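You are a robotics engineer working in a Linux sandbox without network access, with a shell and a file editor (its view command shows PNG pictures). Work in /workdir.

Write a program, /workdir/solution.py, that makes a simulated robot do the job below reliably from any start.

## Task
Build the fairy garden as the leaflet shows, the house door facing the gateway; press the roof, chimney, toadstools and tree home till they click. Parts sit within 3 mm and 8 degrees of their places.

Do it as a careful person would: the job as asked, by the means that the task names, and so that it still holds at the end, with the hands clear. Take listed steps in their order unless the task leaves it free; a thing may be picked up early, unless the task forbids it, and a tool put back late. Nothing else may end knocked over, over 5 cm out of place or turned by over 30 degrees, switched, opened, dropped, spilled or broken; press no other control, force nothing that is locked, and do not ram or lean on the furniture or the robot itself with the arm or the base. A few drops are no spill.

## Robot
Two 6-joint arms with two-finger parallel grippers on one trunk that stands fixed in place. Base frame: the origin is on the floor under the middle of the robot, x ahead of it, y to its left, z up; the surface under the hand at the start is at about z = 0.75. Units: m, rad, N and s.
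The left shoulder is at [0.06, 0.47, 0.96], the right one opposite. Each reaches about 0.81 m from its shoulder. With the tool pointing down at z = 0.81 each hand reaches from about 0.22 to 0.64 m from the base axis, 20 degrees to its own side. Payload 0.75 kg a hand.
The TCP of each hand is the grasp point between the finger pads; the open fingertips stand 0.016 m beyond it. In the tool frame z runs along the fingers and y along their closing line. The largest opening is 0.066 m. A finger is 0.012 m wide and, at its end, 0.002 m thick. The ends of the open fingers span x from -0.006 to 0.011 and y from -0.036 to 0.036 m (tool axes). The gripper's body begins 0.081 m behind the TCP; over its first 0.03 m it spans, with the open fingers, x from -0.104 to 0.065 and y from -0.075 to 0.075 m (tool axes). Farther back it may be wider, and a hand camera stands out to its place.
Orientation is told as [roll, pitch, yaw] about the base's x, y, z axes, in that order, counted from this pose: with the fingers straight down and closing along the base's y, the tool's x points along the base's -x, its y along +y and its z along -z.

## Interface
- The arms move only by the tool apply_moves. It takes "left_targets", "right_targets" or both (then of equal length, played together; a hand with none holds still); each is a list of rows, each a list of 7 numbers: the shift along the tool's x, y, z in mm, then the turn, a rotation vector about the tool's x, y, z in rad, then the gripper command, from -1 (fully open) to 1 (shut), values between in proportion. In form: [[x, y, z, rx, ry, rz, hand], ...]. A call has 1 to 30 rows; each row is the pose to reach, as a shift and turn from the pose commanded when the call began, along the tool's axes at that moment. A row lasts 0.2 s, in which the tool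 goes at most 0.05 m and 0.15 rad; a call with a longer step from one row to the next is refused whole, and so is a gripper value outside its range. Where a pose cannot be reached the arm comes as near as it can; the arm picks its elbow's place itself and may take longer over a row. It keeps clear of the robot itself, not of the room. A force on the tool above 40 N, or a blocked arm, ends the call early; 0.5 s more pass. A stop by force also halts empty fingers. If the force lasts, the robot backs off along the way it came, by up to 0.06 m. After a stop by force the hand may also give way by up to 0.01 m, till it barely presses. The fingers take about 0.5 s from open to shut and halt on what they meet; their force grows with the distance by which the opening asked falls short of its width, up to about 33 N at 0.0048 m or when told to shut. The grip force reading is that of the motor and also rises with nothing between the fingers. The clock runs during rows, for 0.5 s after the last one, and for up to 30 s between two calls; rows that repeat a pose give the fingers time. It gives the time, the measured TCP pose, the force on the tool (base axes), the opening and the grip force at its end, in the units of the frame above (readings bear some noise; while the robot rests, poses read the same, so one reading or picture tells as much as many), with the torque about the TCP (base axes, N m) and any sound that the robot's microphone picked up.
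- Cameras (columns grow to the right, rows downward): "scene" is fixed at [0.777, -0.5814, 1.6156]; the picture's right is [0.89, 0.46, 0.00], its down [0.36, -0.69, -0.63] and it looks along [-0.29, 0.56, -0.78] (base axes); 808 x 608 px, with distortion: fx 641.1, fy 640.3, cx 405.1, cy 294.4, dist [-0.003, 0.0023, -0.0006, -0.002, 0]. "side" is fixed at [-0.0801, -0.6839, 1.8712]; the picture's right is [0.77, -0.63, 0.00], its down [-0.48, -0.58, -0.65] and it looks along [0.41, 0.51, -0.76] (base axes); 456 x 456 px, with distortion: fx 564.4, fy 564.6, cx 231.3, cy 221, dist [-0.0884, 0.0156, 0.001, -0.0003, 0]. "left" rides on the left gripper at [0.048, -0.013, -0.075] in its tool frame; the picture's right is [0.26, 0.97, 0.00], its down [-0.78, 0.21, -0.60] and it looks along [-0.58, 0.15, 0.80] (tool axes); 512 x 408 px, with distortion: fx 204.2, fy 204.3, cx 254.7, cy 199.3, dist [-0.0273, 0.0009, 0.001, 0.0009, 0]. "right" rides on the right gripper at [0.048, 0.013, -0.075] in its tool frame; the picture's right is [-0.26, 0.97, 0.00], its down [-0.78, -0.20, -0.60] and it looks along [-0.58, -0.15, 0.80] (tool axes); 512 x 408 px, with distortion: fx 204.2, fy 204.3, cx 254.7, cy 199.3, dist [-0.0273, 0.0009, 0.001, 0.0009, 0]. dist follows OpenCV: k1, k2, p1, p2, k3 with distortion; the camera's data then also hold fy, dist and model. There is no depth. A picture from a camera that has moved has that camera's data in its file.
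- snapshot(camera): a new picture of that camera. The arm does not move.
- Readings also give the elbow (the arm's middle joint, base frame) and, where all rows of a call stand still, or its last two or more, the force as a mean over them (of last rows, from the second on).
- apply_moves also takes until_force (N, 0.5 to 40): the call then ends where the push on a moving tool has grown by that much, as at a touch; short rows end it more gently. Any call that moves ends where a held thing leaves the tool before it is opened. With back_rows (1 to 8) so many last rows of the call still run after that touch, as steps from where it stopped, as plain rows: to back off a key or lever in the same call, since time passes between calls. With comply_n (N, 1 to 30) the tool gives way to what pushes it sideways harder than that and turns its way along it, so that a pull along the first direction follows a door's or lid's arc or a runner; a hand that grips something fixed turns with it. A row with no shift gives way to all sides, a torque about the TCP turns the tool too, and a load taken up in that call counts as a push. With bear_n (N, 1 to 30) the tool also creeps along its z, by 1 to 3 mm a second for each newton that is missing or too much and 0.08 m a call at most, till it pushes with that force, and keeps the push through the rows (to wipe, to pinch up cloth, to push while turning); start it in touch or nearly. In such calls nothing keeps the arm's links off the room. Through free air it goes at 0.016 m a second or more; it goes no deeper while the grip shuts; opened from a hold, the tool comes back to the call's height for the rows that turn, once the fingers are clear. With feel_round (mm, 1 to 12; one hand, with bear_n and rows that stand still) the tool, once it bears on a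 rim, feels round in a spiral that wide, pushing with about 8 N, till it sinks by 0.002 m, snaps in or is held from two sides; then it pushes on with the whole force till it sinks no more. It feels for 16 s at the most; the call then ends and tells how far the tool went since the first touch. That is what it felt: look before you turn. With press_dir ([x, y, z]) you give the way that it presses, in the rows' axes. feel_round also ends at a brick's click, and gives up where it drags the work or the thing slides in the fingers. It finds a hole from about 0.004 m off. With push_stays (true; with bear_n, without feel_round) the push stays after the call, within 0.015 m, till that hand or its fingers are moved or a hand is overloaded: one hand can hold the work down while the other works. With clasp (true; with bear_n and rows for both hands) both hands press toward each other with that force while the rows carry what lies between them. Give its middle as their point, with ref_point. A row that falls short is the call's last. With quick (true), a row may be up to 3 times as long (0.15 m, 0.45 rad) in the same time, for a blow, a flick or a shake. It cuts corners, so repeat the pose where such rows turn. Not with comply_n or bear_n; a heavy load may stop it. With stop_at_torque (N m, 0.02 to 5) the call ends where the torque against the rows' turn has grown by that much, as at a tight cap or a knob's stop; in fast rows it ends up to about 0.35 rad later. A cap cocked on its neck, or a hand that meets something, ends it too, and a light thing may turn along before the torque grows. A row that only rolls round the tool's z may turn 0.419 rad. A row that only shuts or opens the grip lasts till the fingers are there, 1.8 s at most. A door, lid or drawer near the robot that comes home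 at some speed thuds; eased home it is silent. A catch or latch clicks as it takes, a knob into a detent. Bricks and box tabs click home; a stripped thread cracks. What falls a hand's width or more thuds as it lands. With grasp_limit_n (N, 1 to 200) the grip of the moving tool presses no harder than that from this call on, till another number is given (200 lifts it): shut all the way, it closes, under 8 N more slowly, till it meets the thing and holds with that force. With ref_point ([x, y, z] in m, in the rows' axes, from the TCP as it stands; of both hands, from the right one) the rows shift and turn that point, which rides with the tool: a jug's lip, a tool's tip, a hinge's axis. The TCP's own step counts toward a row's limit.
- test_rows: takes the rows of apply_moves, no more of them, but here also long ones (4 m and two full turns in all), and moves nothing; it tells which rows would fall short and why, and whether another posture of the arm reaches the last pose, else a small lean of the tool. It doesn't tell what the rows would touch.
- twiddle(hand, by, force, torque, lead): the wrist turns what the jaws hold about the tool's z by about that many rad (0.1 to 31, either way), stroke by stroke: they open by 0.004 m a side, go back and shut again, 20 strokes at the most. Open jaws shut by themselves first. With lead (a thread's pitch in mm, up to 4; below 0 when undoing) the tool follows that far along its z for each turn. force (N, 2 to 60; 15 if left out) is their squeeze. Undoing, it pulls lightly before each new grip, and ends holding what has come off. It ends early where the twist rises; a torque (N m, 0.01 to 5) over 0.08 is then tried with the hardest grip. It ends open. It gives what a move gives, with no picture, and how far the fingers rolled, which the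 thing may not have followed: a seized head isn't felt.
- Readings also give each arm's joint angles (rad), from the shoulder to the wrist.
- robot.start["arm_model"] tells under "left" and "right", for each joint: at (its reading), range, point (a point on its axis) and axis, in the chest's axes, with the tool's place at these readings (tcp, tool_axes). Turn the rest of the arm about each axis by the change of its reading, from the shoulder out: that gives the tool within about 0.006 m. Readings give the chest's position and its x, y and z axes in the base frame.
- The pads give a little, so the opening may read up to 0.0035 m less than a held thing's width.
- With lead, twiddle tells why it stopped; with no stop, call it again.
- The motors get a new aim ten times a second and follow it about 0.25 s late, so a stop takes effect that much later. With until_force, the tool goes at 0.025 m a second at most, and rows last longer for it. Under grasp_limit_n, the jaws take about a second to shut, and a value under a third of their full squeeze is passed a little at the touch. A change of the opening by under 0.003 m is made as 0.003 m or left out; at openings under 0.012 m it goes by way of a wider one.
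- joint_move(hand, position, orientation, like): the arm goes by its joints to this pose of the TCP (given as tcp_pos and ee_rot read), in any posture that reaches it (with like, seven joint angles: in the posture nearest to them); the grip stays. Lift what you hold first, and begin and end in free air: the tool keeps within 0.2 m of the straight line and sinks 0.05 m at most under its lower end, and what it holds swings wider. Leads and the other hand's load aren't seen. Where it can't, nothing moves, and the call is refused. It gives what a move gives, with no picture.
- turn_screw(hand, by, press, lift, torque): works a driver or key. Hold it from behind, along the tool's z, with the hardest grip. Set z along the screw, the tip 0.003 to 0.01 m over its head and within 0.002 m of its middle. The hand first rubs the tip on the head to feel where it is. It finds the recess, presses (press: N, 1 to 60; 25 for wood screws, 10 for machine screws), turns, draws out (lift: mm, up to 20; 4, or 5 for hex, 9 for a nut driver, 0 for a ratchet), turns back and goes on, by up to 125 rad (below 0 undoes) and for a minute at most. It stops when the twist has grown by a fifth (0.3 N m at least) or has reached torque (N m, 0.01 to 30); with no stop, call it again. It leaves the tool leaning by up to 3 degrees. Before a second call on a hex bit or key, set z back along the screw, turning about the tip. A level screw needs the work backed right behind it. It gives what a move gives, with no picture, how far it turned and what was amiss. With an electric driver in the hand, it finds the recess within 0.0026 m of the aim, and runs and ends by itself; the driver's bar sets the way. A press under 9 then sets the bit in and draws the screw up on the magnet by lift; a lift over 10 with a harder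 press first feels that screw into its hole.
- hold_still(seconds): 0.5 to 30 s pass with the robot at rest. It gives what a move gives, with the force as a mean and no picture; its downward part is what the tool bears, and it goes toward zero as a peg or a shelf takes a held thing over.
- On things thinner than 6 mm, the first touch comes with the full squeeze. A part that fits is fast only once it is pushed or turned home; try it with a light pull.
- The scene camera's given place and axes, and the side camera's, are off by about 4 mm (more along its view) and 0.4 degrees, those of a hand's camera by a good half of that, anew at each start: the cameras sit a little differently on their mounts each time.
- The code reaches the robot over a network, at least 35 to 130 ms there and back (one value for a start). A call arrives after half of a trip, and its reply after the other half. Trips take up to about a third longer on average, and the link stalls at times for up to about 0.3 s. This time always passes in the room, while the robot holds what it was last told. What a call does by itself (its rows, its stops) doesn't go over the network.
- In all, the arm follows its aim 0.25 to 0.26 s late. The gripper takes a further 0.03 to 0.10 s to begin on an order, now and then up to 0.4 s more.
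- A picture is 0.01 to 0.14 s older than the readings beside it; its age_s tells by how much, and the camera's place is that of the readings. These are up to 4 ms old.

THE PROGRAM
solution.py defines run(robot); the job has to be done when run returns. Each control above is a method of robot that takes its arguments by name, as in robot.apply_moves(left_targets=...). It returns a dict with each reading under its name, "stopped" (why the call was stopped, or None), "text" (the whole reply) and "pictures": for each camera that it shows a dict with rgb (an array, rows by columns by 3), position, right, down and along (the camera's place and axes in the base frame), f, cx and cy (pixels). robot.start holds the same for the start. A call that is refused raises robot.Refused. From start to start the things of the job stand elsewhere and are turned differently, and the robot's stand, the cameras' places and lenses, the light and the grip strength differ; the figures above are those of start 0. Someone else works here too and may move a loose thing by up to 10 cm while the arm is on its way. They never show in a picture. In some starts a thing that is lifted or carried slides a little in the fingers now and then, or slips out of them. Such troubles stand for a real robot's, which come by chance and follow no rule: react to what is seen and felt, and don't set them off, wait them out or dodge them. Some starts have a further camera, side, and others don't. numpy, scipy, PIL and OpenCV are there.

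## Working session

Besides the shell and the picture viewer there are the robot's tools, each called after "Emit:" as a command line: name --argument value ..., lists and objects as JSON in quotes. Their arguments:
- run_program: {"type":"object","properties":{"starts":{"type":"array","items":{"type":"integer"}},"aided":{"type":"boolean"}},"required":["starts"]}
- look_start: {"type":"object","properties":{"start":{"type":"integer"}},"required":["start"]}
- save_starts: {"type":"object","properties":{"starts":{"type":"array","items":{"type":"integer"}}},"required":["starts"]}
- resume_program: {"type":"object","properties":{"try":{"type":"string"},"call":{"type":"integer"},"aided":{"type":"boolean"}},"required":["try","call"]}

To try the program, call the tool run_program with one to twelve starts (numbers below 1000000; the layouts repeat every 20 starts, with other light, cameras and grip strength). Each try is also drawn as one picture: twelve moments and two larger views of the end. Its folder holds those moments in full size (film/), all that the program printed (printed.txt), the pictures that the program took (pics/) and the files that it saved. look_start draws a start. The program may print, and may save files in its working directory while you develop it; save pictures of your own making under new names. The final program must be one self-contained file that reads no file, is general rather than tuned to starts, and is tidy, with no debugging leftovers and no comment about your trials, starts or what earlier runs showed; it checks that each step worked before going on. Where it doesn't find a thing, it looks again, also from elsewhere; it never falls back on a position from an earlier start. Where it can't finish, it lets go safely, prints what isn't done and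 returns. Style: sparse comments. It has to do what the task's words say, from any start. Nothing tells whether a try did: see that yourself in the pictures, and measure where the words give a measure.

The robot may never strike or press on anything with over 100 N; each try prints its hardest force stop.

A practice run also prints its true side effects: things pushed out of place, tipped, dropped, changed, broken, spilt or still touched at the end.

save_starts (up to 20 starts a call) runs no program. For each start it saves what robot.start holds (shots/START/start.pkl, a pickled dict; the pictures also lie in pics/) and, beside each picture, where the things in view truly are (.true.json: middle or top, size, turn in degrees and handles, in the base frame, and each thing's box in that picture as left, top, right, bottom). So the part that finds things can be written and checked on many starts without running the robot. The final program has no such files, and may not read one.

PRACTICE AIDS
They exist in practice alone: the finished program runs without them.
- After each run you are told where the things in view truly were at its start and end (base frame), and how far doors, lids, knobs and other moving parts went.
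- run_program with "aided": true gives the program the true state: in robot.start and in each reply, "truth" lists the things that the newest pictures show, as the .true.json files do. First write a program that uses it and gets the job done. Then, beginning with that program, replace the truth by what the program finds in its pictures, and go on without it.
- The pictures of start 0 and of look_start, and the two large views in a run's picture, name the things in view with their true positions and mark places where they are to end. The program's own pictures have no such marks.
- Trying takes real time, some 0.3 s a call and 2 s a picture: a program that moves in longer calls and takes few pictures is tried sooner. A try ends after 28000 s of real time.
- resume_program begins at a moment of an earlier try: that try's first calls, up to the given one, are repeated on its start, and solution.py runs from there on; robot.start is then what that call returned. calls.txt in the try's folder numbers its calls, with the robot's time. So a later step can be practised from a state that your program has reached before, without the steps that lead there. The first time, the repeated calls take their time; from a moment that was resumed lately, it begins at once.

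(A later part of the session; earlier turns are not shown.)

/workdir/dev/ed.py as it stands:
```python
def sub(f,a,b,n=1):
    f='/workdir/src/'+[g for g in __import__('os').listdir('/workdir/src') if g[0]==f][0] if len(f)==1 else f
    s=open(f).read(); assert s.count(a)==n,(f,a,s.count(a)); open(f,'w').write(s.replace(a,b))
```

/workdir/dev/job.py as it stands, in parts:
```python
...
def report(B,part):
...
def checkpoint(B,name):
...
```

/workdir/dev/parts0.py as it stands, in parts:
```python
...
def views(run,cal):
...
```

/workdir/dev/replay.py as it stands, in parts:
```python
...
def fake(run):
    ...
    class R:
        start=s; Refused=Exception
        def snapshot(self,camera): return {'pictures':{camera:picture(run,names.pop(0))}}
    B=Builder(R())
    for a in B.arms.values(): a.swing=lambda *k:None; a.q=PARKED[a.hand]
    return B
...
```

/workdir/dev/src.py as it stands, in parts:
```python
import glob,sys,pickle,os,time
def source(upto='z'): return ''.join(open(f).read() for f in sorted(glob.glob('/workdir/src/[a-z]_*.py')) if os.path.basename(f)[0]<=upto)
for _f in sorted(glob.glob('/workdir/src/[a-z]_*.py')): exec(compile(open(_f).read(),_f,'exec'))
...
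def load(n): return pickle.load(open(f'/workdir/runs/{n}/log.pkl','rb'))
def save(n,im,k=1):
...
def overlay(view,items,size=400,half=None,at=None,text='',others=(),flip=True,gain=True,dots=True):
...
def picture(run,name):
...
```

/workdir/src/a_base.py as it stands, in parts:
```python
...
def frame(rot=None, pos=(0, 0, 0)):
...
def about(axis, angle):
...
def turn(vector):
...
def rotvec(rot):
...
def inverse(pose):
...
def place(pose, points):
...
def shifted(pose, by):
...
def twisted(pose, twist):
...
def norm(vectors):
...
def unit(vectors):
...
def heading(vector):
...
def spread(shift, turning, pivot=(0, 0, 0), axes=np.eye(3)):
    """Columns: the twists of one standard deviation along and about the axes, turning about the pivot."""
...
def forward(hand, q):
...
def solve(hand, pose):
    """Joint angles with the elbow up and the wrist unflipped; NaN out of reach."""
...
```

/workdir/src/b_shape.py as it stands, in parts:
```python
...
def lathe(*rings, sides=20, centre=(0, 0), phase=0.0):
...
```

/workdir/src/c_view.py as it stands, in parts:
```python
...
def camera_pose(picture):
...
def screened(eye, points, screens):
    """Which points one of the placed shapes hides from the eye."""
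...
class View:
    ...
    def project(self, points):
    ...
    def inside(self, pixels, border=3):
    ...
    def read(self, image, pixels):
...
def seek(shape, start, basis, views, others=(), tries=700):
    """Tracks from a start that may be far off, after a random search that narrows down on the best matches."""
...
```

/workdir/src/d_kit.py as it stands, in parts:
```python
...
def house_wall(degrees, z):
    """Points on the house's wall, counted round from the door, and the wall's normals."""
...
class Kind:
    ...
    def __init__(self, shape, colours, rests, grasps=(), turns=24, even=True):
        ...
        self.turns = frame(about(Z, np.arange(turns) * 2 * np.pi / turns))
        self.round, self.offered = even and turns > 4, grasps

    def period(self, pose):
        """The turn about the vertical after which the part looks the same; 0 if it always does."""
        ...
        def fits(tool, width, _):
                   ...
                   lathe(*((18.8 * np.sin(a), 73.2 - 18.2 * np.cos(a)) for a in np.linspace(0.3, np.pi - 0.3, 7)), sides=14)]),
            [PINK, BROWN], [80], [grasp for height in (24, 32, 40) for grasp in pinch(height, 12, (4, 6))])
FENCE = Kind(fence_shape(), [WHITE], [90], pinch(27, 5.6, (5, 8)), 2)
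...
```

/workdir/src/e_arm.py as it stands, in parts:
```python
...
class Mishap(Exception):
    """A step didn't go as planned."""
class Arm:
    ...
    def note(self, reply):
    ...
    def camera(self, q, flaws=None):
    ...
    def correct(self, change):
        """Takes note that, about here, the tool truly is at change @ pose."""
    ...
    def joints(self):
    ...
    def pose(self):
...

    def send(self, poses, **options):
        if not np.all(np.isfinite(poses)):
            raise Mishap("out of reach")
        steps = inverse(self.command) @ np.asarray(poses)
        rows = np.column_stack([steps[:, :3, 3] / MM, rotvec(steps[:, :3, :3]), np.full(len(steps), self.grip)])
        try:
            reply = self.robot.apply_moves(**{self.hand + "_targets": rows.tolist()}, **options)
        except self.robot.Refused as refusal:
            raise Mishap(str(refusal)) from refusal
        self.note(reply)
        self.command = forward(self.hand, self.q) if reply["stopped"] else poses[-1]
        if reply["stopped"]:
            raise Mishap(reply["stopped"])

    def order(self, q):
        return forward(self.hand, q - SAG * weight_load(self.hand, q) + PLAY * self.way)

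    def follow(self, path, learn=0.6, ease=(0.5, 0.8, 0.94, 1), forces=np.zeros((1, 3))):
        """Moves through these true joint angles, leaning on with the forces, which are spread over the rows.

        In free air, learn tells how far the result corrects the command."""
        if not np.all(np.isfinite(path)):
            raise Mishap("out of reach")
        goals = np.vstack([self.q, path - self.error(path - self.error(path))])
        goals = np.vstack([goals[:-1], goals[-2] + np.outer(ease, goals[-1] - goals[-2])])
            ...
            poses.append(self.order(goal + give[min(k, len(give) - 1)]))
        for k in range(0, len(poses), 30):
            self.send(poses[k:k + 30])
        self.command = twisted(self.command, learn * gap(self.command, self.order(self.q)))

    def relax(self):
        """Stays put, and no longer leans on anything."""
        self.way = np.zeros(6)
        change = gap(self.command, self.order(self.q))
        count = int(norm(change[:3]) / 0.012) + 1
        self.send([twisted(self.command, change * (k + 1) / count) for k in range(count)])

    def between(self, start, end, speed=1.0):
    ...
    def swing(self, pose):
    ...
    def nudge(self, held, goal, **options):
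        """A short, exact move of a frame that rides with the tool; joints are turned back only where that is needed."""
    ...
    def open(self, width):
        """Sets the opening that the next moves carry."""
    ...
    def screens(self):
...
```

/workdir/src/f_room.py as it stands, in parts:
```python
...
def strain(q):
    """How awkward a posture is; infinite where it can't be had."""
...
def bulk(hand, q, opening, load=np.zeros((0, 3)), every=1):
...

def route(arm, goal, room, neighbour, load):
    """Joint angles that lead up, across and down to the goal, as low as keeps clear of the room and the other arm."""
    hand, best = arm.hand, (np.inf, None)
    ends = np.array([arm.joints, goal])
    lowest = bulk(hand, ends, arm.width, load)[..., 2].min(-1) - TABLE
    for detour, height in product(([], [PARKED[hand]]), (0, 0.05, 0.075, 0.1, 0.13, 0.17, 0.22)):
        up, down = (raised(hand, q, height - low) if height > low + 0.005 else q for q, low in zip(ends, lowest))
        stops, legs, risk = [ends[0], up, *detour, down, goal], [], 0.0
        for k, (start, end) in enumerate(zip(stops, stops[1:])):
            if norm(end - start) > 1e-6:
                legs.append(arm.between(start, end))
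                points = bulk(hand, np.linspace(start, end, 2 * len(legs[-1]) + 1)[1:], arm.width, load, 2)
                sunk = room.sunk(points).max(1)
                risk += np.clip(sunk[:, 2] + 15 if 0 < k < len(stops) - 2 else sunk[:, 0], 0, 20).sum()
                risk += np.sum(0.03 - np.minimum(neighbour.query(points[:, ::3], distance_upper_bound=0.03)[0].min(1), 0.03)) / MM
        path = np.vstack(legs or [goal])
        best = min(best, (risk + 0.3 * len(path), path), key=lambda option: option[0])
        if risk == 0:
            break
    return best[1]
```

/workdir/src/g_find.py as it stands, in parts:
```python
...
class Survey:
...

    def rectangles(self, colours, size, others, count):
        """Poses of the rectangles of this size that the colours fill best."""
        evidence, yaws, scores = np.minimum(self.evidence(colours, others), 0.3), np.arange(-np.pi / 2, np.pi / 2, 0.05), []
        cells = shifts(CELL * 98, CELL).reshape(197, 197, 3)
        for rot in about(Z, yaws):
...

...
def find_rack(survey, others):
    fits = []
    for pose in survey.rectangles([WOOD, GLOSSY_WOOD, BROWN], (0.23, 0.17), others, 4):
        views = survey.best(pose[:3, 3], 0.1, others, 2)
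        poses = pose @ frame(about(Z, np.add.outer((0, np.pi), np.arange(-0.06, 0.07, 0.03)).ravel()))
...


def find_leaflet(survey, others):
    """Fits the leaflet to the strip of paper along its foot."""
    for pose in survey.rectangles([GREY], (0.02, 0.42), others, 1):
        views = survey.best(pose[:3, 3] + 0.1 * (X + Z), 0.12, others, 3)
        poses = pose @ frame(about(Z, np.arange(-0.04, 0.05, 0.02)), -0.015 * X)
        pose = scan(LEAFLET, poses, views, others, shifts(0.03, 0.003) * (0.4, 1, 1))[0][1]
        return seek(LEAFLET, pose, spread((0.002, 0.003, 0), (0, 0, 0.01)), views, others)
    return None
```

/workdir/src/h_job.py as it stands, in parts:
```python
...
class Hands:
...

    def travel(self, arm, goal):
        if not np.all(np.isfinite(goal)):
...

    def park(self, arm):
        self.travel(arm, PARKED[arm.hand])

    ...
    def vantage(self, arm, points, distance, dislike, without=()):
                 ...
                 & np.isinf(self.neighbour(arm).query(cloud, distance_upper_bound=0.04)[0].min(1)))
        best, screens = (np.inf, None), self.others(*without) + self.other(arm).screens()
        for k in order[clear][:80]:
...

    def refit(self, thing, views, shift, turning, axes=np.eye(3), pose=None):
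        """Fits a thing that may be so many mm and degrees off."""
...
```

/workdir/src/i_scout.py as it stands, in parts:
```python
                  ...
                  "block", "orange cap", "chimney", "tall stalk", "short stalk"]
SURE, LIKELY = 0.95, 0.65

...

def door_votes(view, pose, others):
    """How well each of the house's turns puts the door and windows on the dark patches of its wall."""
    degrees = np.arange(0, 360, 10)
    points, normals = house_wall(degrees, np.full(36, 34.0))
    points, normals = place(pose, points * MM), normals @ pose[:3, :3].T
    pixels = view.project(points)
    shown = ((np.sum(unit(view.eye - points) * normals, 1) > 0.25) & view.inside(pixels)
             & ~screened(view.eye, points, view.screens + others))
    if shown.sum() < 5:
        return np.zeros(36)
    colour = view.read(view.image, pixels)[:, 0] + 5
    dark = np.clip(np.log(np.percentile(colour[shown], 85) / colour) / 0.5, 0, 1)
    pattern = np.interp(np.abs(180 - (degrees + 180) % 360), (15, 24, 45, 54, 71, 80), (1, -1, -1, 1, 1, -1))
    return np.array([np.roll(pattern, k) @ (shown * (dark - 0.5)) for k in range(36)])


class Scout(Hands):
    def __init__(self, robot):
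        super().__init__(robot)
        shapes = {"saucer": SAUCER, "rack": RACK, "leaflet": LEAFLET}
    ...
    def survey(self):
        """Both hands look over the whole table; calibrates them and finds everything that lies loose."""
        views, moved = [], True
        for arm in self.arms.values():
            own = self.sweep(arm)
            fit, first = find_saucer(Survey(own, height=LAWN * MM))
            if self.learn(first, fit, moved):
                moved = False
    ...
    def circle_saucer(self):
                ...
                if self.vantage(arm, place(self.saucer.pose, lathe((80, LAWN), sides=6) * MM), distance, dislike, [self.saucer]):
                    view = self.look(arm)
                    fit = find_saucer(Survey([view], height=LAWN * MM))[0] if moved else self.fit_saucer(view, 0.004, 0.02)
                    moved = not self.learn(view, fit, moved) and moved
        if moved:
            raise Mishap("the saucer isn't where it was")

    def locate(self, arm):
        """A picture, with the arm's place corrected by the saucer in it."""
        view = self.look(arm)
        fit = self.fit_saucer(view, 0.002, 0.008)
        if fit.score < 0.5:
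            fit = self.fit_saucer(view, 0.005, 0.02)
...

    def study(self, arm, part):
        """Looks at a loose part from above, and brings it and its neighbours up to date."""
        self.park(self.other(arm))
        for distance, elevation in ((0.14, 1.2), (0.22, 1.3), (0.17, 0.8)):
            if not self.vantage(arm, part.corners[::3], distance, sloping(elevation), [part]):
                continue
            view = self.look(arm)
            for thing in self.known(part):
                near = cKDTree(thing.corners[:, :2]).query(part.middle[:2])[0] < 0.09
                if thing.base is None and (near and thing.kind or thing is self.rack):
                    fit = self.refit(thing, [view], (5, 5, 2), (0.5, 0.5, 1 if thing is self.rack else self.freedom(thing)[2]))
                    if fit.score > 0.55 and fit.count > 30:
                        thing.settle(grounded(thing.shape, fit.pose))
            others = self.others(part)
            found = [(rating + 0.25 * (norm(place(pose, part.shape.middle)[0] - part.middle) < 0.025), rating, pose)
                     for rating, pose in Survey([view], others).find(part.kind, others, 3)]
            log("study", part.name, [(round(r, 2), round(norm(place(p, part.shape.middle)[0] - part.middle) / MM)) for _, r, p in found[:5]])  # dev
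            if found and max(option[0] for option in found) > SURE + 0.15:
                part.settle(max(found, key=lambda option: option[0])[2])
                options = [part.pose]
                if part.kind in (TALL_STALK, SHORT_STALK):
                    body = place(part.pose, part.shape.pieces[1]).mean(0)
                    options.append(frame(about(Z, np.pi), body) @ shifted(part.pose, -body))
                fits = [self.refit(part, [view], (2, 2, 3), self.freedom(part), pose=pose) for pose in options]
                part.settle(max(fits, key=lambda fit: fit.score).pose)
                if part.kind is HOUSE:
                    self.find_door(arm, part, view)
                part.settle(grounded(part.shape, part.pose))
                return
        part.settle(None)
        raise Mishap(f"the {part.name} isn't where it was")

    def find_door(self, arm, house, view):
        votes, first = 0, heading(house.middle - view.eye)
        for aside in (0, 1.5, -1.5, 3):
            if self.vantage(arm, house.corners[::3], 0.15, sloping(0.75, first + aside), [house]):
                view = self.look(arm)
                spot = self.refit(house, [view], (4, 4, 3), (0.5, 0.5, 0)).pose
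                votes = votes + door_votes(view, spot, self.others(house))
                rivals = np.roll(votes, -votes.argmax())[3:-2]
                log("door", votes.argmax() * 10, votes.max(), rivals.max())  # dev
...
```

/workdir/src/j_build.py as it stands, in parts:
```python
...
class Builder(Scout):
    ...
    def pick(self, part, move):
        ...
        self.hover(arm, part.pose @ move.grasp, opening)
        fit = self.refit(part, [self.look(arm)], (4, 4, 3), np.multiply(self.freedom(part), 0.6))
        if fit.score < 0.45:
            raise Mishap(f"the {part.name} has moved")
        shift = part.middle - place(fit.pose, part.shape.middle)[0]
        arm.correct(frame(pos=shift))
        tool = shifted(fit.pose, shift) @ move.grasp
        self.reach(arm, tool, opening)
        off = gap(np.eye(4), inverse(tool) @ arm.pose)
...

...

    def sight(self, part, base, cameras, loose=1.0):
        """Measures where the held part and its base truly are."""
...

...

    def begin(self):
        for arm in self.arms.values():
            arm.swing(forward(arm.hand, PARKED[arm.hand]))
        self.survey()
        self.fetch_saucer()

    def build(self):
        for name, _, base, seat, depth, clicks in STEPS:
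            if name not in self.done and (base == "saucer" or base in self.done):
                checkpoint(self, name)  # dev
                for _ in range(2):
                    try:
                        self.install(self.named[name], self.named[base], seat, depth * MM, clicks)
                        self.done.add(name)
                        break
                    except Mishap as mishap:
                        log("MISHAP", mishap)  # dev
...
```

View /workdir/v/a.png

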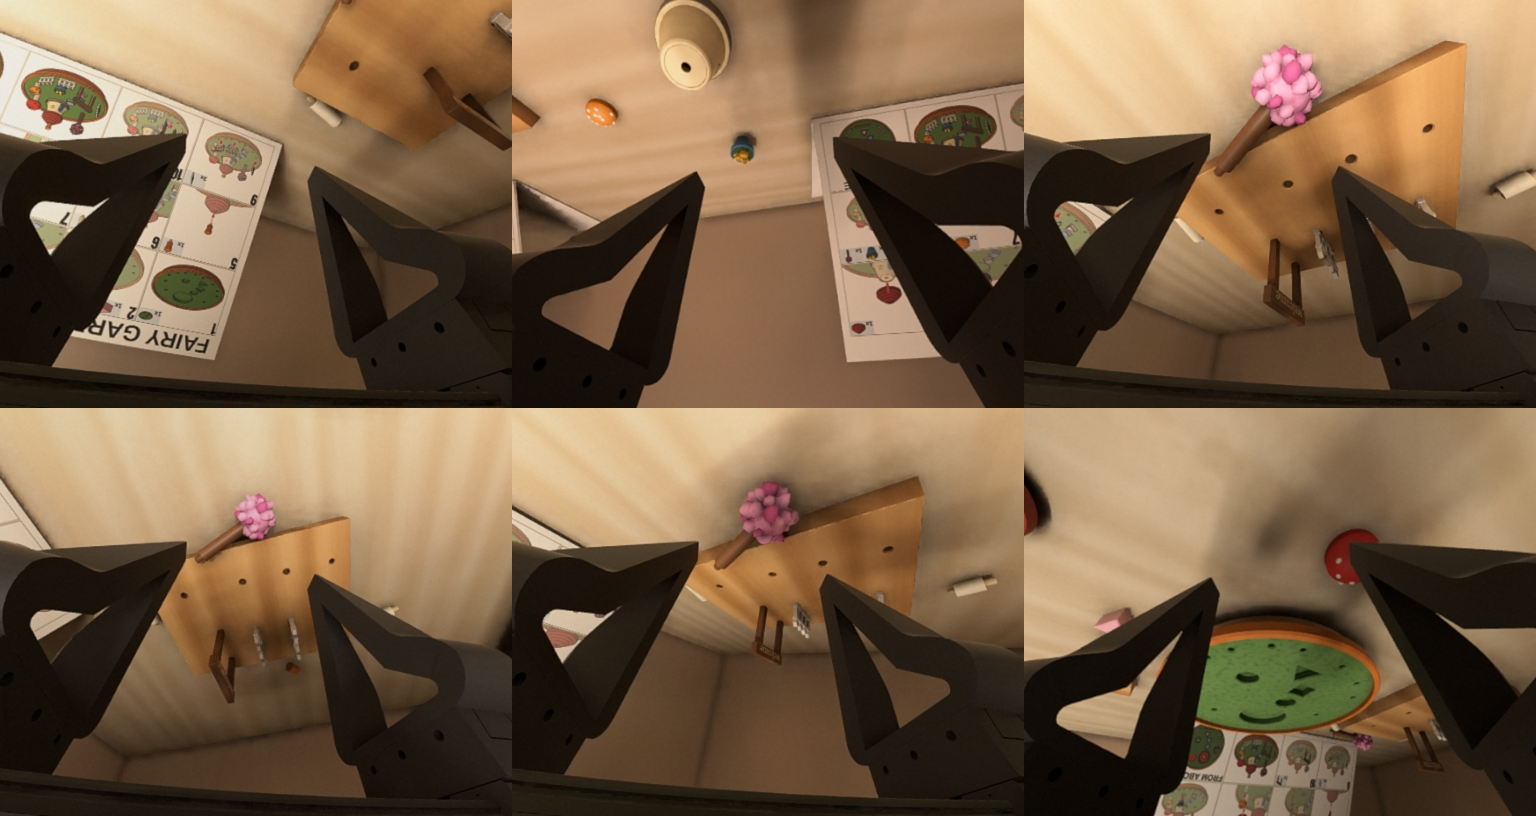

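```bash
cd /workdir/dev && export OMP_NUM_THREADS=1 OPENBLAS_NUM_THREADS=1 && cat > lf.py <<'E'
from replay import *
class Stop(Exception): pass
def views_for(run):
    B=fake(run); 
    def ff(survey): B.sv=survey; raise Stop
    B.find_fixtures=ff
    try: B.survey()
    except Stop: pass
    return B
if __name__=='__main__':
    B=views_for('016_start61'); sv=B.sv; others=B.others()
    for p in sv.rectangles([GREY],(0.02,0.42),others,4): print(p[:2,3],np.degrees(heading(p[:3,0])))
    f=find_leaflet(sv,others); print(f.score,f.pose[:2,3],np.degrees(heading(f.pose[:3,0])))
    ch=np.clip(128+sv.chart*(120,300,300),0,255); ev=sv.evidence([GREY],others)
    save('a',np.vstack([np.hstack([ch,np.dstack([ev*255]*3)]),np.hstack([overlay(sv.views[k],[(LEAFLET,f.pose)],ch.shape[1],half=256,at=(256,204)) for k in (6,14)])]))
E
python lf.py
```

```text
[ 0.78 -0.15] -84.27042204869176
[0.74 0.04] 4.538036196585916
[ 0.85 -0.38] -90.0
[ 0.84 -0.14] -87.13521102434588
0.16227267278399954 [ 0.79 -0.11] -84.1580460299089
```

View /workdir/v/a.png

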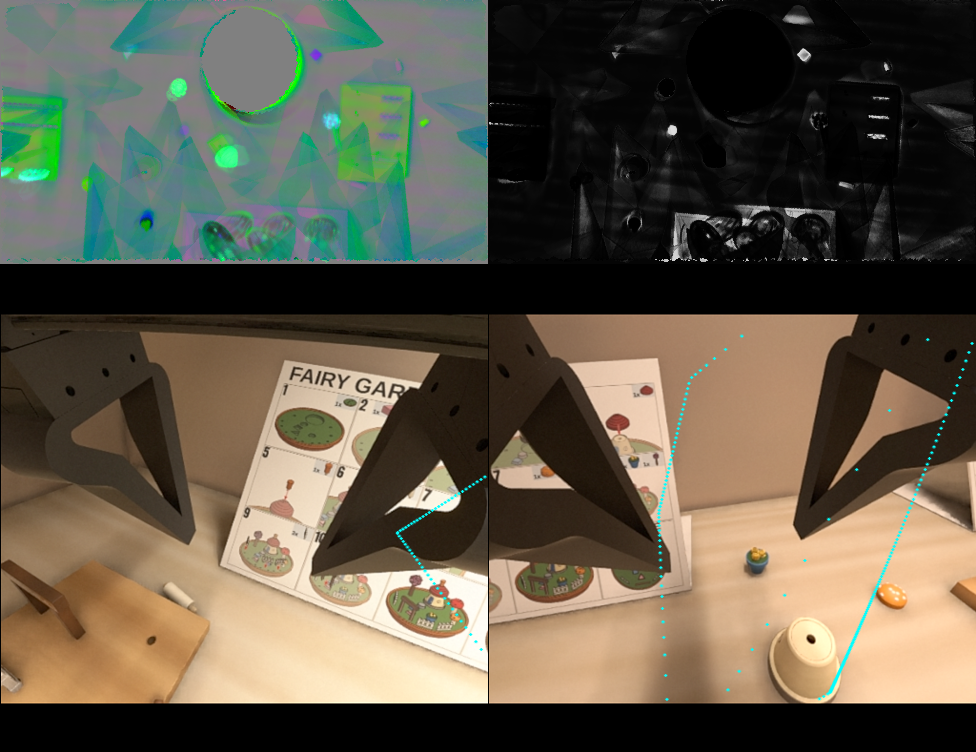

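```bash
cd /workdir/dev && export OMP_NUM_THREADS=1 OPENBLAS_NUM_THREADS=1 && python - <<'E'
from ed import *
sub('g','''    def rectangles(self, colours, size, others, count):
        """Poses of the rectangles of this size that the colours fill best."""
        evidence, yaws, scores = np.minimum(self.evidence(colours, others), 0.3), np.arange(-np.pi / 2, np.pi / 2, 0.05), []
''','''    def rectangles(self, colours, size, others, count, askew=np.pi / 2):
        """Poses of the rectangles of this size that the colours fill best."""
        evidence, yaws, scores = np.minimum(self.evidence(colours, others), 0.3), np.arange(-askew, askew, 0.05), []
''')
sub('g','''    for pose in survey.rectangles([GREY], (0.02, 0.42), others, 1):
''','''    fits = []
    for pose in survey.rectangles([GREY, CREAM], (0.02, 0.42), others, 4, 0.6):
''')
sub('g','''        return seek(LEAFLET, pose, spread((0.002, 0.003, 0), (0, 0, 0.01)), views, others)
    return None''','''        fits.append(seek(LEAFLET, pose, spread((0.002, 0.003, 0), (0, 0, 0.01)), views, others))
    return max(fits, key=lambda fit: fit.score, default=None)''')
sub('/workdir/dev/replay.py','''        def snapshot(self,camera): return {'pictures':{camera:picture(run,names.pop(0))}}''','''        def snapshot(self,camera):
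            p=picture(run,names.pop(0)); a=B.arms[camera]; a.q=solve(camera,camera_pose(p)@inverse(a.mount)); o=B.other(a); o.q=PARKED[o.hand]; return {'pictures':{camera:p}}''')
sub('/workdir/dev/replay.py','''    for a in B.arms.values(): a.swing''','''    B.park=lambda a:None
    for a in B.arms.values(): a.swing''')
E
cat > fr.py <<'E'
from src import *
def series(run):
    s,lg=load(run)
    class R: start=s
    arms={h:Arm(R,h) for h in HANDS}; cmd={h:arms[h].command for h in HANDS}; out={h:[] for h in HANDS}
    for i,e in enumerate(lg):
        if e['name']!='apply_moves': continue
        for h in HANDS:
            if h+'_targets' in e['k']:
                if e['r']['stopped'] or 'out of reach' in e['r']['text']: return out
                row=np.array(e['k'][h+'_targets'][-1]); cmd[h]=cmd[h]@frame(turn(row[3:6]),row[:3]*MM); q0=arms[h].q; arms[h].note(e['r'])
                out[h].append((i+1,solve(h,cmd[h]),arms[h].q,arms[h].q-q0,arms[h].force))
    return out
if __name__=='__main__':
    o=series(sys.argv[1])[sys.argv[2]]; pc=None
    for i,c,q,dq,f in o:
        if int(sys.argv[3])<=i<=int(sys.argv[4]): print(i,'dq',' '.join(f'{v:6.1f}' for v in np.clip(dq*1000,-99,99)),'| cmd-q',' '.join(f'{v:6.1f}' for v in (c-q)*1000))
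E
python fr.py 016_start61 left 106 162
```

```text
106 dq  -58.8   35.7  -51.1   99.0   93.7  -99.0 | cmd-q   -9.1    5.2   -6.5  -11.0    1.0   -2.6
108 dq   -0.8    0.4   -1.2    0.1    0.5   -0.2 | cmd-q   -8.3    4.8   -5.3  -11.1    0.5   -2.4
109 dq   -1.2   17.7   10.3    4.6  -29.4  -18.1 | cmd-q   -7.2    8.9    7.9  -15.2   -6.7    1.5
110 dq    0.2   46.7    4.0   -4.9  -45.9   -1.0 | cmd-q    1.8    3.8   10.8  -18.3   -8.8    2.7
111 dq    0.4   17.7    1.2    0.2  -15.3   -0.0 | cmd-q    2.8   -0.0   11.8  -19.7  -11.5   11.8
112 dq   -0.1    6.6   -0.2    1.1  -17.9    0.2 | cmd-q    3.7    1.7   13.9  -21.0   -8.4   13.6
113 dq    0.3    0.5    0.1   -4.7   -0.2    3.2 | cmd-q    3.4    1.2   13.8  -16.3   -8.2   10.4
114 dq    0.5  -53.5  -16.2   -3.1   75.0    1.7 | cmd-q    3.7  -24.4    5.1  -15.9  -13.7    9.4
115 dq  -99.0   99.0  -99.0    5.1   99.0   99.0 | cmd-q   -4.8    1.7    2.4  -14.6   -4.9   11.8
119 dq   -0.8   13.4   -0.5    6.7  -18.1  -11.0 | cmd-q   -5.6   -3.9   12.0  -14.1  -12.4   -3.2
120 dq   -0.1    1.8   -0.3    0.1   -5.3   -1.8 | cmd-q   -6.2   -1.9   12.1  -13.9  -10.7   -6.3
123 dq   -1.1    1.3    5.1    1.3  -10.5  -12.3 | cmd-q   -6.7    0.4    6.9  -12.3   -0.6    0.1
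124 dq   -0.7   15.6  -26.8    2.0   31.8    0.5 | cmd-q   -6.3   -2.1   -5.7  -12.9    1.8    7.0
125 dq   -0.1   14.0   -9.4   -0.1    3.0   -0.3 | cmd-q   -6.6   -0.5   -3.6  -12.8   -1.7    8.7
126 dq   -0.5    9.6   -8.3    1.2    2.2   -0.3 | cmd-q   -6.2    2.8    3.0  -14.1  -18.0    8.9
127 dq   -0.2    3.3   -6.8    0.4    6.9    0.3 | cmd-q   -6.5    6.4    7.7  -14.5  -11.8    5.5
128 dq   -0.4   -0.1   -3.1   -0.2    8.9   -0.0 | cmd-q   -1.5  -13.4    5.5  -15.5  -10.7    2.7
131 dq    7.9  -34.4   44.6  -31.0  -46.9   22.5 | cmd-q    4.6  -33.6   18.6  -15.6   -9.0    6.8
132 dq    0.8   -5.2   10.0   -0.4   -9.6    3.4 | cmd-q    5.8  -34.5   23.1  -16.8  -16.1    8.0
135 dq    0.7   -1.9    1.9   12.4   10.5   -3.5 | cmd-q    4.4  -32.8   17.8  -14.4  -10.8    1.9
136 dq    0.1   -1.0    4.5  -10.4  -15.3    3.7 | cmd-q    4.6  -31.9   14.0  -14.3   -7.0    5.9
137 dq    1.3   -2.2    3.3    1.2    0.6    1.4 | cmd-q    3.3  -30.6   12.5   -7.0   -2.4   -2.2
138 dq   -3.4    2.7   -0.6   23.3   -7.0  -16.5 | cmd-q   -9.1    0.0   14.7  -13.6  -13.3    1.7
139 dq   -1.8    0.3   -0.1    5.1   -2.2   -0.2 | cmd-q   -9.4   12.2   14.4  -13.4  -20.3   -2.8
140 dq   -0.2   -2.0    3.7   -0.1   -3.5   -0.1 | cmd-q   -5.4    5.6   16.5   -9.4   -5.3   -1.0
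141 dq   -1.2   -0.4    0.1    3.9   -4.0   -0.3 | cmd-q    0.4  -19.4    5.9  -15.0   -2.2    2.1
144 dq   -2.6   -0.7  -23.9   -0.6   46.1   -3.7 | cmd-q   -6.7   -1.7   -7.6  -17.3    1.2   -4.4
145 dq   -1.3   10.4  -15.6   -6.1   15.3   -9.9 | cmd-q   -6.4   -1.2   -1.0  -13.1   -8.6    3.2
148 dq   -0.3    7.8   -7.0    7.7    2.2    3.3 | cmd-q   -8.1   -3.1    2.2   -7.2   -7.7    6.8
149 dq   -2.7    1.6   -0.2    8.8   -0.1    1.2 | cmd-q   -6.5   -1.7    0.7  -15.1   -4.7    5.6
150 dq   -0.2    5.2   -2.3   -8.7    4.4   -1.5 | cmd-q   -6.7   -5.0    2.9  -14.5   -8.3   -1.1
151 dq   -0.1    0.3   -1.5    0.3    2.4   -0.0 | cmd-q   -6.6   -4.2    0.7   -6.1   -7.0   -2.3
152 dq   -0.1    9.2    0.1    5.4  -10.8   -2.2 | cmd-q   -6.6   -3.4    1.2   -8.9  -12.2   -1.5
153 dq   -1.6    4.9   -2.5    3.3   -3.4   -3.0 | cmd-q   -5.6    3.7    4.0  -10.9  -19.1    0.2
154 dq    0.0    0.4   -0.6   -0.0    0.2    0.0 | cmd-q   -6.9    7.5    8.0   -9.2  -13.3   -1.7
155 dq   -1.4    1.2   -2.6    3.5    4.7   -0.4 | cmd-q   -0.8  -16.7   11.8  -14.0  -14.7    1.7
158 dq   -0.2   -0.1    0.1    0.7    0.4   -1.3 | cmd-q   -2.0  -15.5    9.1  -11.1  -10.5    2.5
159 dq    1.7   -0.1   -1.8    4.7    4.4   -0.2 | cmd-q   -3.7  -15.4   10.9  -15.8  -14.8    2.7
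160 dq   -0.9  -42.9  -46.2    0.3   97.1    0.2 | cmd-q   -7.3  -40.0   12.3  -14.7  -13.6    4.6
```

```bash
cd /workdir/dev && export OMP_NUM_THREADS=1 OPENBLAS_NUM_THREADS=1 && python - <<'E'
from ed import *
import re
def between(f,a,b,new):
    import os
    f='/workdir/src/'+[g for g in os.listdir('/workdir/src') if g[0]==f][0]
    s=open(f).read(); i=s.index(a); j=s.index(b,i) if b else len(s); open(f,'w').write(s[:i]+new+s[j:])
open('ed.py','a').write('''def between(f,a,b,new):
    import os
    f='/workdir/src/'+[g for g in os.listdir('/workdir/src') if g[0]==f][0]
    s=open(f).read(); assert s.count(a)==1,(a,s.count(a)); i=s.index(a); j=s.index(b,i) if b else len(s); open(f,'w').write(s[:i]+new+s[j:])
''')
between('e','    def send(self','    def order(','''    def send(self, poses, **options):
        """Commands these poses, with more rows between those that lie too far apart."""
        if not np.all(np.isfinite(poses)):
            raise Mishap("out of reach")
        rows = []
        for before, pose in zip([self.command, *poses], poses):
            change = gap(before, pose)
            count = int(max(norm(change[:3]) / 0.048, norm(change[3:]) / 0.145)) + 1
            rows += [twisted(before, change * (k + 1) / count) for k in range(count)]
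        for first in range(0, len(rows), 30):
            steps = inverse(self.command) @ np.array(rows[first:first + 30])
            targets = np.column_stack([steps[:, :3, 3] / MM, rotvec(steps[:, :3, :3]), np.full(len(steps), self.grip)])
            try:
                reply = self.robot.apply_moves(**{self.hand + "_targets": targets.tolist()}, **options)
            except self.robot.Refused as refusal:
                raise Mishap(str(refusal)) from refusal
            self.note(reply)
            self.command = self.command @ steps[-1]
            if reply["stopped"] or "out of reach" in reply["text"]:
                self.way = np.zeros(6)
                self.command = self.order(self.q)
                raise Mishap(reply["stopped"] or "a move fell short")

''')
sub('e','''        for k in range(0, len(poses), 30):
            self.send(poses[k:k + 30])
''','''        self.send(poses)
''')
sub('e','''        change = gap(self.command, self.order(self.q))
        count = int(norm(change[:3]) / 0.012) + 1
        self.send([twisted(self.command, change * (k + 1) / count) for k in range(count)])
''','''        self.send([self.order(self.q)])
''')
between('f','def route(',None,'''def route(arm, goal, room, neighbour, load):
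    """Joint angles that lead up, across and down to the goal, as low as keeps clear of the room and the other arm.

    The risk, which comes first, sums by how many mm the margins are infringed along the way."""
    hand, best = arm.hand, (np.inf, None, None)
    ends, outward = np.array([arm.joints, goal]), np.eye(6)[0] * (0.3 if hand == "left" else -0.3)
    lowest = bulk(hand, ends, arm.width, load)[..., 2].min(-1) - TABLE
    for detour, height in product(range(4), (0, 0.05, 0.075, 0.1, 0.13, 0.17, 0.22)):
        up, down = (raised(hand, q, height - low) if height > low + 0.005 else q for q, low in zip(ends, lowest))
        stops = [ends[0], up, *([], [down + outward], [up + outward], [PARKED[hand]])[detour], down, goal]
        legs, risk = [], 0.0
        for k, (start, end) in enumerate(zip(stops, stops[1:])):
            if norm(end - start) > 1e-6:
                legs.append(arm.between(start, end))
                points = bulk(hand, np.linspace(start, end, 2 * len(legs[-1]) + 1)[1:], arm.width, load, 2)
                sunk = room.sunk(points).max(1)
                risk += np.clip(sunk[:, 2] + 15 if 0 < k < len(stops) - 2 else sunk[:, 0], 0, 20).sum()
                near = np.maximum(0.028 - neighbour.query(points[:, ::3], distance_upper_bound=0.028)[0].min(1), 0)
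                risk += np.sum((near / 0.003) ** 2)
        path = np.vstack(legs or [goal])
        best = min(best, (risk + 0.3 * len(path), risk, path), key=lambda option: option[0])
        if risk == 0:
            break
    return best[1:]
''')
between('h','    def travel(','    def park(','''    def travel(self, arm, goal, most=np.inf):
        """Goes to these joint angles, unless the way there is riskier than most."""
        if not np.all(np.isfinite(goal)):
            raise Mishap("out of reach")
        if norm(goal - arm.joints) > 0.06:
            risk, path = route(arm, goal, self.room(), self.neighbour(arm), self.load(arm))
            log("  risk", arm.hand, risk, len(path), risk > most) if risk > 1 else None  # dev
            if risk > most:
                return False
            arm.bias = np.zeros(6)
            arm.follow(path)
        return True

''')
between('h','        best, screens = (np.inf','    def refit(','''        screens, order = self.others(*without) + self.other(arm).screens(), order[clear][:80]
        cost = cost[order] + [8 * screened(eyes[k], points, screens).mean() for k in order]
        for _ in range(4):
            if np.isfinite(cost).any():
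                goal = q[order[cost.argmin()]]
                arm.open(OPEN)
                if self.travel(arm, goal, 30):
                    return True
                cost[norm(q[order] - goal) < 0.6] = np.inf
        return False

''')
sub('d','[PINK, BROWN], [80],','[PINK, BROWN], [80, 94],')
between('i','def door_votes','class Scout','''def door_votes(view, pose, others):
    """How well each of the house's turns puts the door and windows on the dark patches of its wall."""
    degrees, votes = np.arange(0, 360, 10), np.zeros(36)
    aside = np.abs(180 - (degrees + 180) % 360)
    door, window = np.interp(aside, (15, 24), (1, 0)), np.interp(np.abs(aside - 62.5), (9, 18), (1, 0))
    for height, pattern in ((19, door), (24, door), (34, door + window)):
        points, normals = house_wall(degrees, np.full(36, height))
        points, normals = place(pose, points * MM), normals @ pose[:3, :3].T
        pixels = view.project(points)
        shown = ((np.sum(unit(view.eye - points) * normals, 1) > 0.25) & view.inside(pixels)
                 & ~screened(view.eye, points, view.screens + others))
        if shown.sum() > 5:
            red = view.read(view.image, pixels)[:, 0] + 5
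            dark = np.clip(np.log(np.percentile(red[shown], 75) / red) / 0.5, 0, 1)
            votes += [np.roll(pattern, k) @ (shown * (2 * dark - 1)) for k in range(36)]
    return votes


''')
sub('i','''        views, moved = [], True
        for arm in self.arms.values():
''','''        views, moved = [], True
        for arm in self.arms.values():
            self.park(arm)
        for arm in self.arms.values():
''')
between('i','    def study(','    def find_door','''    def study(self, arm, part):
        """Looks at a loose part from above, and brings it and its neighbours up to date."""
        self.park(self.other(arm))
        for distance, elevation in ((0.14, 1.2), (0.22, 1.3), (0.17, 0.8), (0.14, 1.2)):
            if not self.vantage(arm, part.corners[::3], distance, sloping(elevation), [part]):
                continue
            view, expected = self.look(arm), part.middle
            self.refresh_around(part, view)
            others = self.others(part)
            found = [(rating - 0.25 * (norm(place(pose, part.shape.middle)[0] - expected) > 0.025), pose)
                     for rating, pose in Survey([view], others).find(part.kind, others, 3)]
            log("study", part.name, *(f"{r:.2f}/{norm(place(p, part.shape.middle)[0] - expected) / MM:.0f}" for r, p in found[:5]))  # dev
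            rating, pose = max(found, key=lambda option: option[0], default=(0, None))
            if rating > SURE:
                part.settle(pose)
                if norm(part.middle - expected) < 0.025:
                    return self.examine(arm, part, view)
        part.settle(None)
        raise Mishap(f"the {part.name} isn't where it was")

    def refresh_around(self, part, view):
        for thing in self.known(part):
            near = norm((thing.middle - part.middle)[:2]) < thing.shape.radius + 0.08
            if near and thing.base is None and (thing.kind or thing is self.rack):
                fit = self.refit(thing, [view], (5, 5, 1.5), (0.5, 0.5, self.freedom(thing)[2] if thing.kind else 1))
                if fit.score > 0.55 and fit.count > 30:
                    thing.settle(grounded(thing.shape, fit.pose))

    def examine(self, arm, part, view):
        """Fits a part closely, and tells a stalk's ends and the house's sides apart."""
        options = [part.pose]
        if part.kind in (TALL_STALK, SHORT_STALK):
            body = place(part.pose, part.shape.pieces[1]).mean(0)
            options.append(frame(about(Z, np.pi), body) @ shifted(part.pose, -body))
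        fits = [self.refit(part, [view], (2, 2, 2), self.freedom(part), pose=pose) for pose in options]
        log("  examine", *(fit.score for fit in fits))  # dev
        part.settle(max(fits, key=lambda fit: fit.score).pose)
        if part.kind is HOUSE:
            self.find_door(arm, part, view)
        lift = part.corners[:, 2].min() - TABLE
        part.settle(shifted(part.pose, -lift * (part.middle - view.eye) / (part.middle - view.eye)[2]))

''')
sub('i','SURE, LIKELY = 0.95, 0.65','SURE, LIKELY = 0.85, 0.6')
sub('j','''        fit = self.refit(part, [self.look(arm)], (4, 4, 3), np.multiply(self.freedom(part), 0.6))
        if fit.score < 0.45:
            raise Mishap(f"the {part.name} has moved")
        shift = part.middle - place(fit.pose, part.shape.middle)[0]
        arm.correct(frame(pos=shift))
        tool = shifted(fit.pose, shift) @ move.grasp
''','''        view = self.look(arm)
        fit = self.refit(part, [view], (4, 4, 3), np.multiply(self.freedom(part), 0.6))
        if fit.score < 0.45:
            raise Mishap(f"the {part.name} has moved")
        seen = place(fit.pose, part.shape.middle)[0]
        shift, sight = part.middle - seen, seen - view.eye
        tool = shifted(fit.pose, shift) @ move.grasp
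        # the apparent size tells the height less well than the arm does, save for a roof that may stand on its block
        trusted = shift[2] if part.kind is ROOF else np.clip(shift[2] / 2, -2.5 * MM, 2.5 * MM)
        arm.correct(frame(pos=shift - (shift[2] - trusted) * sight / sight[2]))
''')
between('j','    def sight(','    def begin(','''    def sight(self, part, base, cameras, gripped):
        """Measures where the held part and its base truly are."""
        arm, views = part.base, [self.locate(camera) for camera in cameras]
        if base is not self.saucer:
            base.settle(self.refit(base, views, (0.6, 0.6, 0.6), (0.7, 0.7, 0)).pose, base.base)
        rocking = 0.7 if part.kind.steady else 2.5
        fit = self.refit(part, views, (2, 1, 2.5), (0.7, rocking, 0.7), arm.pose[:3, :3], arm.pose @ gripped)
        log("  in hand", round(fit.score, 2), gap(arm.pose @ gripped, fit.pose) @ np.kron(np.eye(2), arm.pose[:3, :3]) / MM)  # dev
        if fit.score < 0.4:
            raise Mishap(f"the {part.name} has slipped in the fingers")
        part.settle(fit.pose, arm)

    def aim(self, part, entry):
        """Brings the held part right over its hole."""
        for height in (1.5, 1.5, 1.5, 1.5, 1.5, 1.5, 1.5):
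            off = gap(entry, part.pose)
            log("  at", off / MM, report(self, part))  # dev
            if norm(off[:2]) < 0.6 * MM and off[2] < 3 * MM:
                break
            part.base.nudge(part.seat, shifted(entry, height * MM * Z))

    def plunge(self, part, goal, depth, clicks):
        """Lowers the part into its hole and presses it home; tells whether it clicked."""
        arm = part.base
        for height in (depth / 2, -0.002):
            arm.nudge(part.seat, shifted(goal, height * Z), learn=0)
            log("  in", gap(goal, part.pose) / MM, arm.force)  # dev
        for push in (8, 16, 24, 32) if clicks else (4,):
            arm.follow(arm.joints[None], learn=0, ease=(1, 1, 1), forces=np.outer((0.5, 1), -push * Z))
            log("  press", push, gap(goal, part.pose) / MM, arm.force)  # dev
            if "click" in arm.reply["text"] or gap(goal, part.pose)[2] > depth - 1.5 * MM:
                break
        clicked = "click" in arm.reply["text"]
        arm.relax()
        return clicked

    def insert(self, part, base, seat, depth, clicks):
        arm, watcher, gripped = part.base, self.other(part.base), part.seat
        entry = shifted(seat, depth * Z)
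        self.travel(arm, solve(arm.hand, base.pose @ shifted(entry, 0.012 * Z) @ inverse(part.seat)))
        points = place(base.pose @ entry, lathe((0.008, 0.003), (0.008, 0.012), (0.02, 0.003), sides=6))
        bearing = heading(points.mean(0) - arm.camera(arm.q)[:3, 3])
        cameras = [arm, watcher][:1 + self.vantage(watcher, points, 0.15, crosswise(bearing), [part, base])]
        self.sight(part, base, cameras, gripped)
        for attempt in range(4):
            for height in (7, 3.5):
                arm.nudge(part.seat, base.pose @ shifted(entry, height * MM * Z))
            if clicks or attempt:
                self.sight(part, base, cameras, gripped)
            self.aim(part, base.pose @ entry)
            clicked = self.plunge(part, base.pose @ seat, depth, clicks)
            self.sight(part, base, cameras, gripped)
            off = gap(base.pose @ seat, part.pose)
            log("  seated", clicked, off / MM, report(self, part))  # dev
            if clicked or off[2] < (1.0 * MM if clicks else 0.65 * depth):
                break
            arm.go(shifted(arm.pose, (depth - off[2] + 0.012) * Z), step=0.006)
        part.settle(base.pose @ seat, base)
        self.let_go(arm, opening_for(arm.width + 2 * MM))
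        fit = self.refit(part, [self.locate(camera) for camera in cameras], (1, 1, 2), (1, 1, 2 * bool(part.kind.period(seat))))
        log("  left", round(fit.score, 2), gap(part.pose, fit.pose) / MM, report(self, part))  # dev
        part.settle(fit.pose, base)

    def install(self, part, base, seat, depth, clicks):
        for _ in range(3):
            move, final = self.prepare(part, base.pose @ seat)
            self.pick(part, move)
            if final:
                return self.insert(part, base, inverse(base.pose) @ move.goal, depth, clicks)
            self.put(part, move.goal)
        raise Mishap(f"the {part.name} can't be brought to its place")

    def recover(self):
        """Frees both hands after a mishap; what they still hold is laid on the table."""
        for arm in self.arms.values():
            arm.relax()
            if norm(arm.joints - PARKED[arm.hand]) > 0.2:
                arm.follow(arm.between(arm.joints, raised(arm.hand, arm.joints, 0.03), 0.4))
        for part in [thing for thing in self.things if isinstance(thing.base, Arm)]:
            arm = part.base
            if arm.width < 2 * MM:
                part.settle(None)
                continue
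            self.park(self.other(arm))
            room = self.room()
            poses = np.array(list(self.spots(part, room)))
            tools = poses @ inverse(part.seat)
            cost = strain(solve(arm.hand, tools)) + room.crowding(tools, np.full(len(tools), opening_for(arm.width)))
            self.put(part, poses[cost.argmin()])
        for arm in self.arms.values():
            self.park(arm)

    def persist(self, action, *arguments, tries=3):
        for attempt in range(tries):
            try:
                if attempt:
                    self.recover()
                action(*arguments)
                return True
            except Mishap as mishap:
                log("MISHAP", mishap)  # dev
        return False

''')
between('j','    def begin(',None,'''    def begin(self):
        for arm in self.arms.values():
            arm.swing(forward(arm.hand, PARKED[arm.hand]))
        return self.persist(self.survey) and self.persist(self.fetch_saucer)

    def build(self):
        for name, _, base, seat, depth, clicks in STEPS:
            if name not in self.done and (base == "saucer" or base in self.done):
                checkpoint(self, name)  # dev
                if self.persist(self.install, self.named[name], self.named[base], seat, depth * MM, clicks):
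                    self.done.add(name)
                else:
                    self.persist(self.recover)
        for arm in self.arms.values():
            self.park(arm)
''')
sub('d','''        self.round, self.offered = even and turns > 4, grasps
''','''        self.round, self.offered = even and turns > 4, grasps
        self.steady = rests[0] == 0 and np.ptp(shape.corners[shape.corners[:, 2] == 0, 0]) > 0.015
''')
E
python -c "
from src import *
print([(n,bool(k.steady)) for n,k,*_ in STEPS])"
```

```text
[('round stone', True), ('square stone', True), ('three-sided stone', True), ('house', True), ('roof', False), ('chimney', False), ('tall stalk', False), ('short stalk', False), ('red cap', True), ('orange cap', True), ('flower pot', True), ('tree', False), ('fence 1', False), ('fence 2', False), ('fence 3', False), ('gateway', False)]
```

Emit:
run_program --starts '[60,61]' --aided true

```text
start 60: the program ran to its end; ended at 344 s after 205 calls; force stops 12, the hardest at 57 N; side effects: garden stone is still touched; picture: runs/017_start60/film.png
truly, at the start (base frame, m): garden saucer middle [0.539, 0.013, 0.767], turned -94.0 degrees; pot house middle [0.506, -0.404, 0.777], turned -88.0 degrees; round stepping stone middle [0.436, -0.342, 0.758], turned 97.0 degrees; square stepping stone middle [0.556, -0.168, 0.758], turned -123.0 degrees; three-sided stepping stone middle [0.507, -0.161, 0.758], turned 79.0 degrees; little flower pot middle [0.708, -0.285, 0.769], turned 154.0 degrees; fence panel middle [0.422, 0.335, 0.78], turned -93.0 degrees; fence panel middle [0.467, 0.333, 0.78], turned -93.0 degrees; fence panel middle [0.512, 0.331, 0.78], turned -93.0 degrees; garden gateway middle [0.557, 0.329, 0.798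], turned -93.0 degrees; house roof middle [0.426, -0.239, 0.768], turned 21.0 degrees; chimney middle [0.354, 0.378, 0.756], turned 162.0 degrees; tall stalk middle [0.626, 0.196, 0.757], turned 53.0 degrees; red toadstool cap middle [0.358, -0.066, 0.76], turned -125.0 degrees; short stalk middle [0.628, 0.397, 0.757], turned -4.0 degrees; orange toadstool cap middle [0.268, -0.263, 0.759], turned -140.0 degrees
truly, at the end (base frame, m): garden saucer middle [0.376, -0.085, 0.767], turned -101.0 degrees; pot house middle [0.506, -0.404, 0.777], turned -88.0 degrees; round stepping stone middle [0.456, -0.151, 0.788], turned -18.0 degrees; square stepping stone middle [0.374, -0.182, 0.788], turned -145.0 degrees; three-sided stepping stone middle [0.482, -0.152, 0.818], turned 165.0 degrees; little flower pot middle [0.708, -0.285, 0.769], turned 154.0 degrees; fence panel middle [0.422, 0.335, 0.78], turned -93.0 degrees; fence panel middle [0.467, 0.333, 0.78], turned -93.0 degrees; fence panel middle [0.512, 0.331, 0.78], turned -93.0 degrees; garden gateway middle [0.557, 0.329, 0.798], turned -93.0 degrees; house roof middle [0.426, -0.239, 0.768], turned 21.0 degrees; chimney middle [0.354, 0.378, 0.756], turned 162.0 degrees; tall stalk middle [0.626, 0.196, 0.757], turned 53.0 degrees; red toadstool cap middle [0.543, -0.27, 0.76], turned -141.0 degrees; short stalk middle [0.628, 0.397, 0.757], turned -4.0 degrees; orange toadstool cap middle [0.268, -0.263, 0.759], turned -140.0 degrees
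atial/transform/_rotation.pyx", line 1143, in scipy.spatial.transform._rotation.Rotation.from_matrix
ValueError: Non-positive determinant (left-handed or null coordinate frame) in rotation matrix 3: [[ 20381.5    4249.65 134111.25]
 [  4249.65    886.07  27962.9 ]
 [134111.25  27962.9  882458.45]].

start 61: the program ran to its end; ended at 236 s after 205 calls; force stops 0; side effects: none; picture: runs/017_start61/film.png
truly, at the start (base frame, m): garden saucer middle [0.366, 0.008, 0.767], turned 179.0 degrees; pot house middle [0.617, -0.259, 0.777], turned 76.0 degrees; round stepping stone middle [0.518, -0.163, 0.758], turned -68.0 degrees; square stepping stone middle [0.344, 0.173, 0.758], turned -131.0 degrees; three-sided stepping stone middle [0.325, -0.312, 0.758], turned -96.0 degrees; little flower pot middle [0.742, -0.253, 0.769], turned -139.0 degrees; fence panel middle [0.452, 0.365, 0.78], turned -92.0 degrees; fence panel middle [0.497, 0.363, 0.78], turned -92.0 degrees; fence panel middle [0.542, 0.362, 0.78], turned -92.0 degrees; garden gateway middle [0.587, 0.36, 0.798], turned -92.0 degrees; house roof middle [0.579, -0.055, 0.773], turned 65.0 degrees; chimney middle [0.506, 0.451, 0.756], turned 57.0 degrees; tall stalk middle [0.663, 0.282, 0.757], turned -15.0 degrees; red toadstool cap middle [0.414, -0.182, 0.76], turned 136.0 degrees; short stalk middle [0.371, 0.38, 0.757], turned -162.0 degrees; orange toadstool cap middle [0.656, -0.396, 0.759], turned 147.0 degrees
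truly, at the end (base frame, m): garden saucer middle [0.366, 0.008, 0.767], turned 179.0 degrees; pot house middle [0.617, -0.259, 0.777], turned 76.0 degrees; round stepping stone middle [0.391, 0.006, 0.779], turned -24.0 degrees; square stepping stone middle [0.389, 0.042, 0.779], turned 178.0 degrees; three-sided stepping stone middle [0.336, -0.338, 0.758], turned -92.0 degrees; little flower pot middle [0.742, -0.253, 0.769], turned -139.0 degrees; fence panel middle [0.452, 0.365, 0.78], turned -92.0 degrees; fence panel middle [0.497, 0.363, 0.78], turned -92.0 degrees; fence panel middle [0.542, 0.362, 0.78], turned -92.0 degrees; garden gateway middle [0.587, 0.36, 0.798], turned -92.0 degrees; house roof middle [0.579, -0.055, 0.773], turned 65.0 degrees; chimney middle [0.506, 0.451, 0.756], turned 57.0 degrees; tall stalk middle [0.663, 0.282, 0.757], turned -15.0 degrees; red toadstool cap middle [0.414, -0.182, 0.76], turned 136.0 degrees; short stalk middle [0.371, 0.38, 0.757], turned -162.0 degrees; orange toadstool cap middle [0.656, -0.396, 0.759], turned 147.0 degrees
ravel
    arm.follow(path)
    ~~~~~~~~~~^^^^^^
  File "/workdir/src/e_arm.py", line 95, in follow
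    self.send(poses)
    ~~~~~~~~~^^^^^^^
  File "/workdir/src/e_arm.py", line 72, in send
    raise Mishap(str(refusal)) from refusal
src.Mishap: -68388.25829660277 is not a number from -1500 to 1500
```

```bash
cd /workdir/dev && python - <<'E'
from ed import *
sub('e','''        for first in range(0, len(rows), 30):
            steps = inverse(self.command) @ np.array(rows[first:first + 30])
''','''        for batch in (np.array(rows[k:k + 30]) for k in range(0, len(rows), 30)):
            steps = inverse(self.command) @ batch
''')
sub('e','self.command = self.command @ steps[-1]','self.command = batch[-1]')
E
```

```text
(no output)
```

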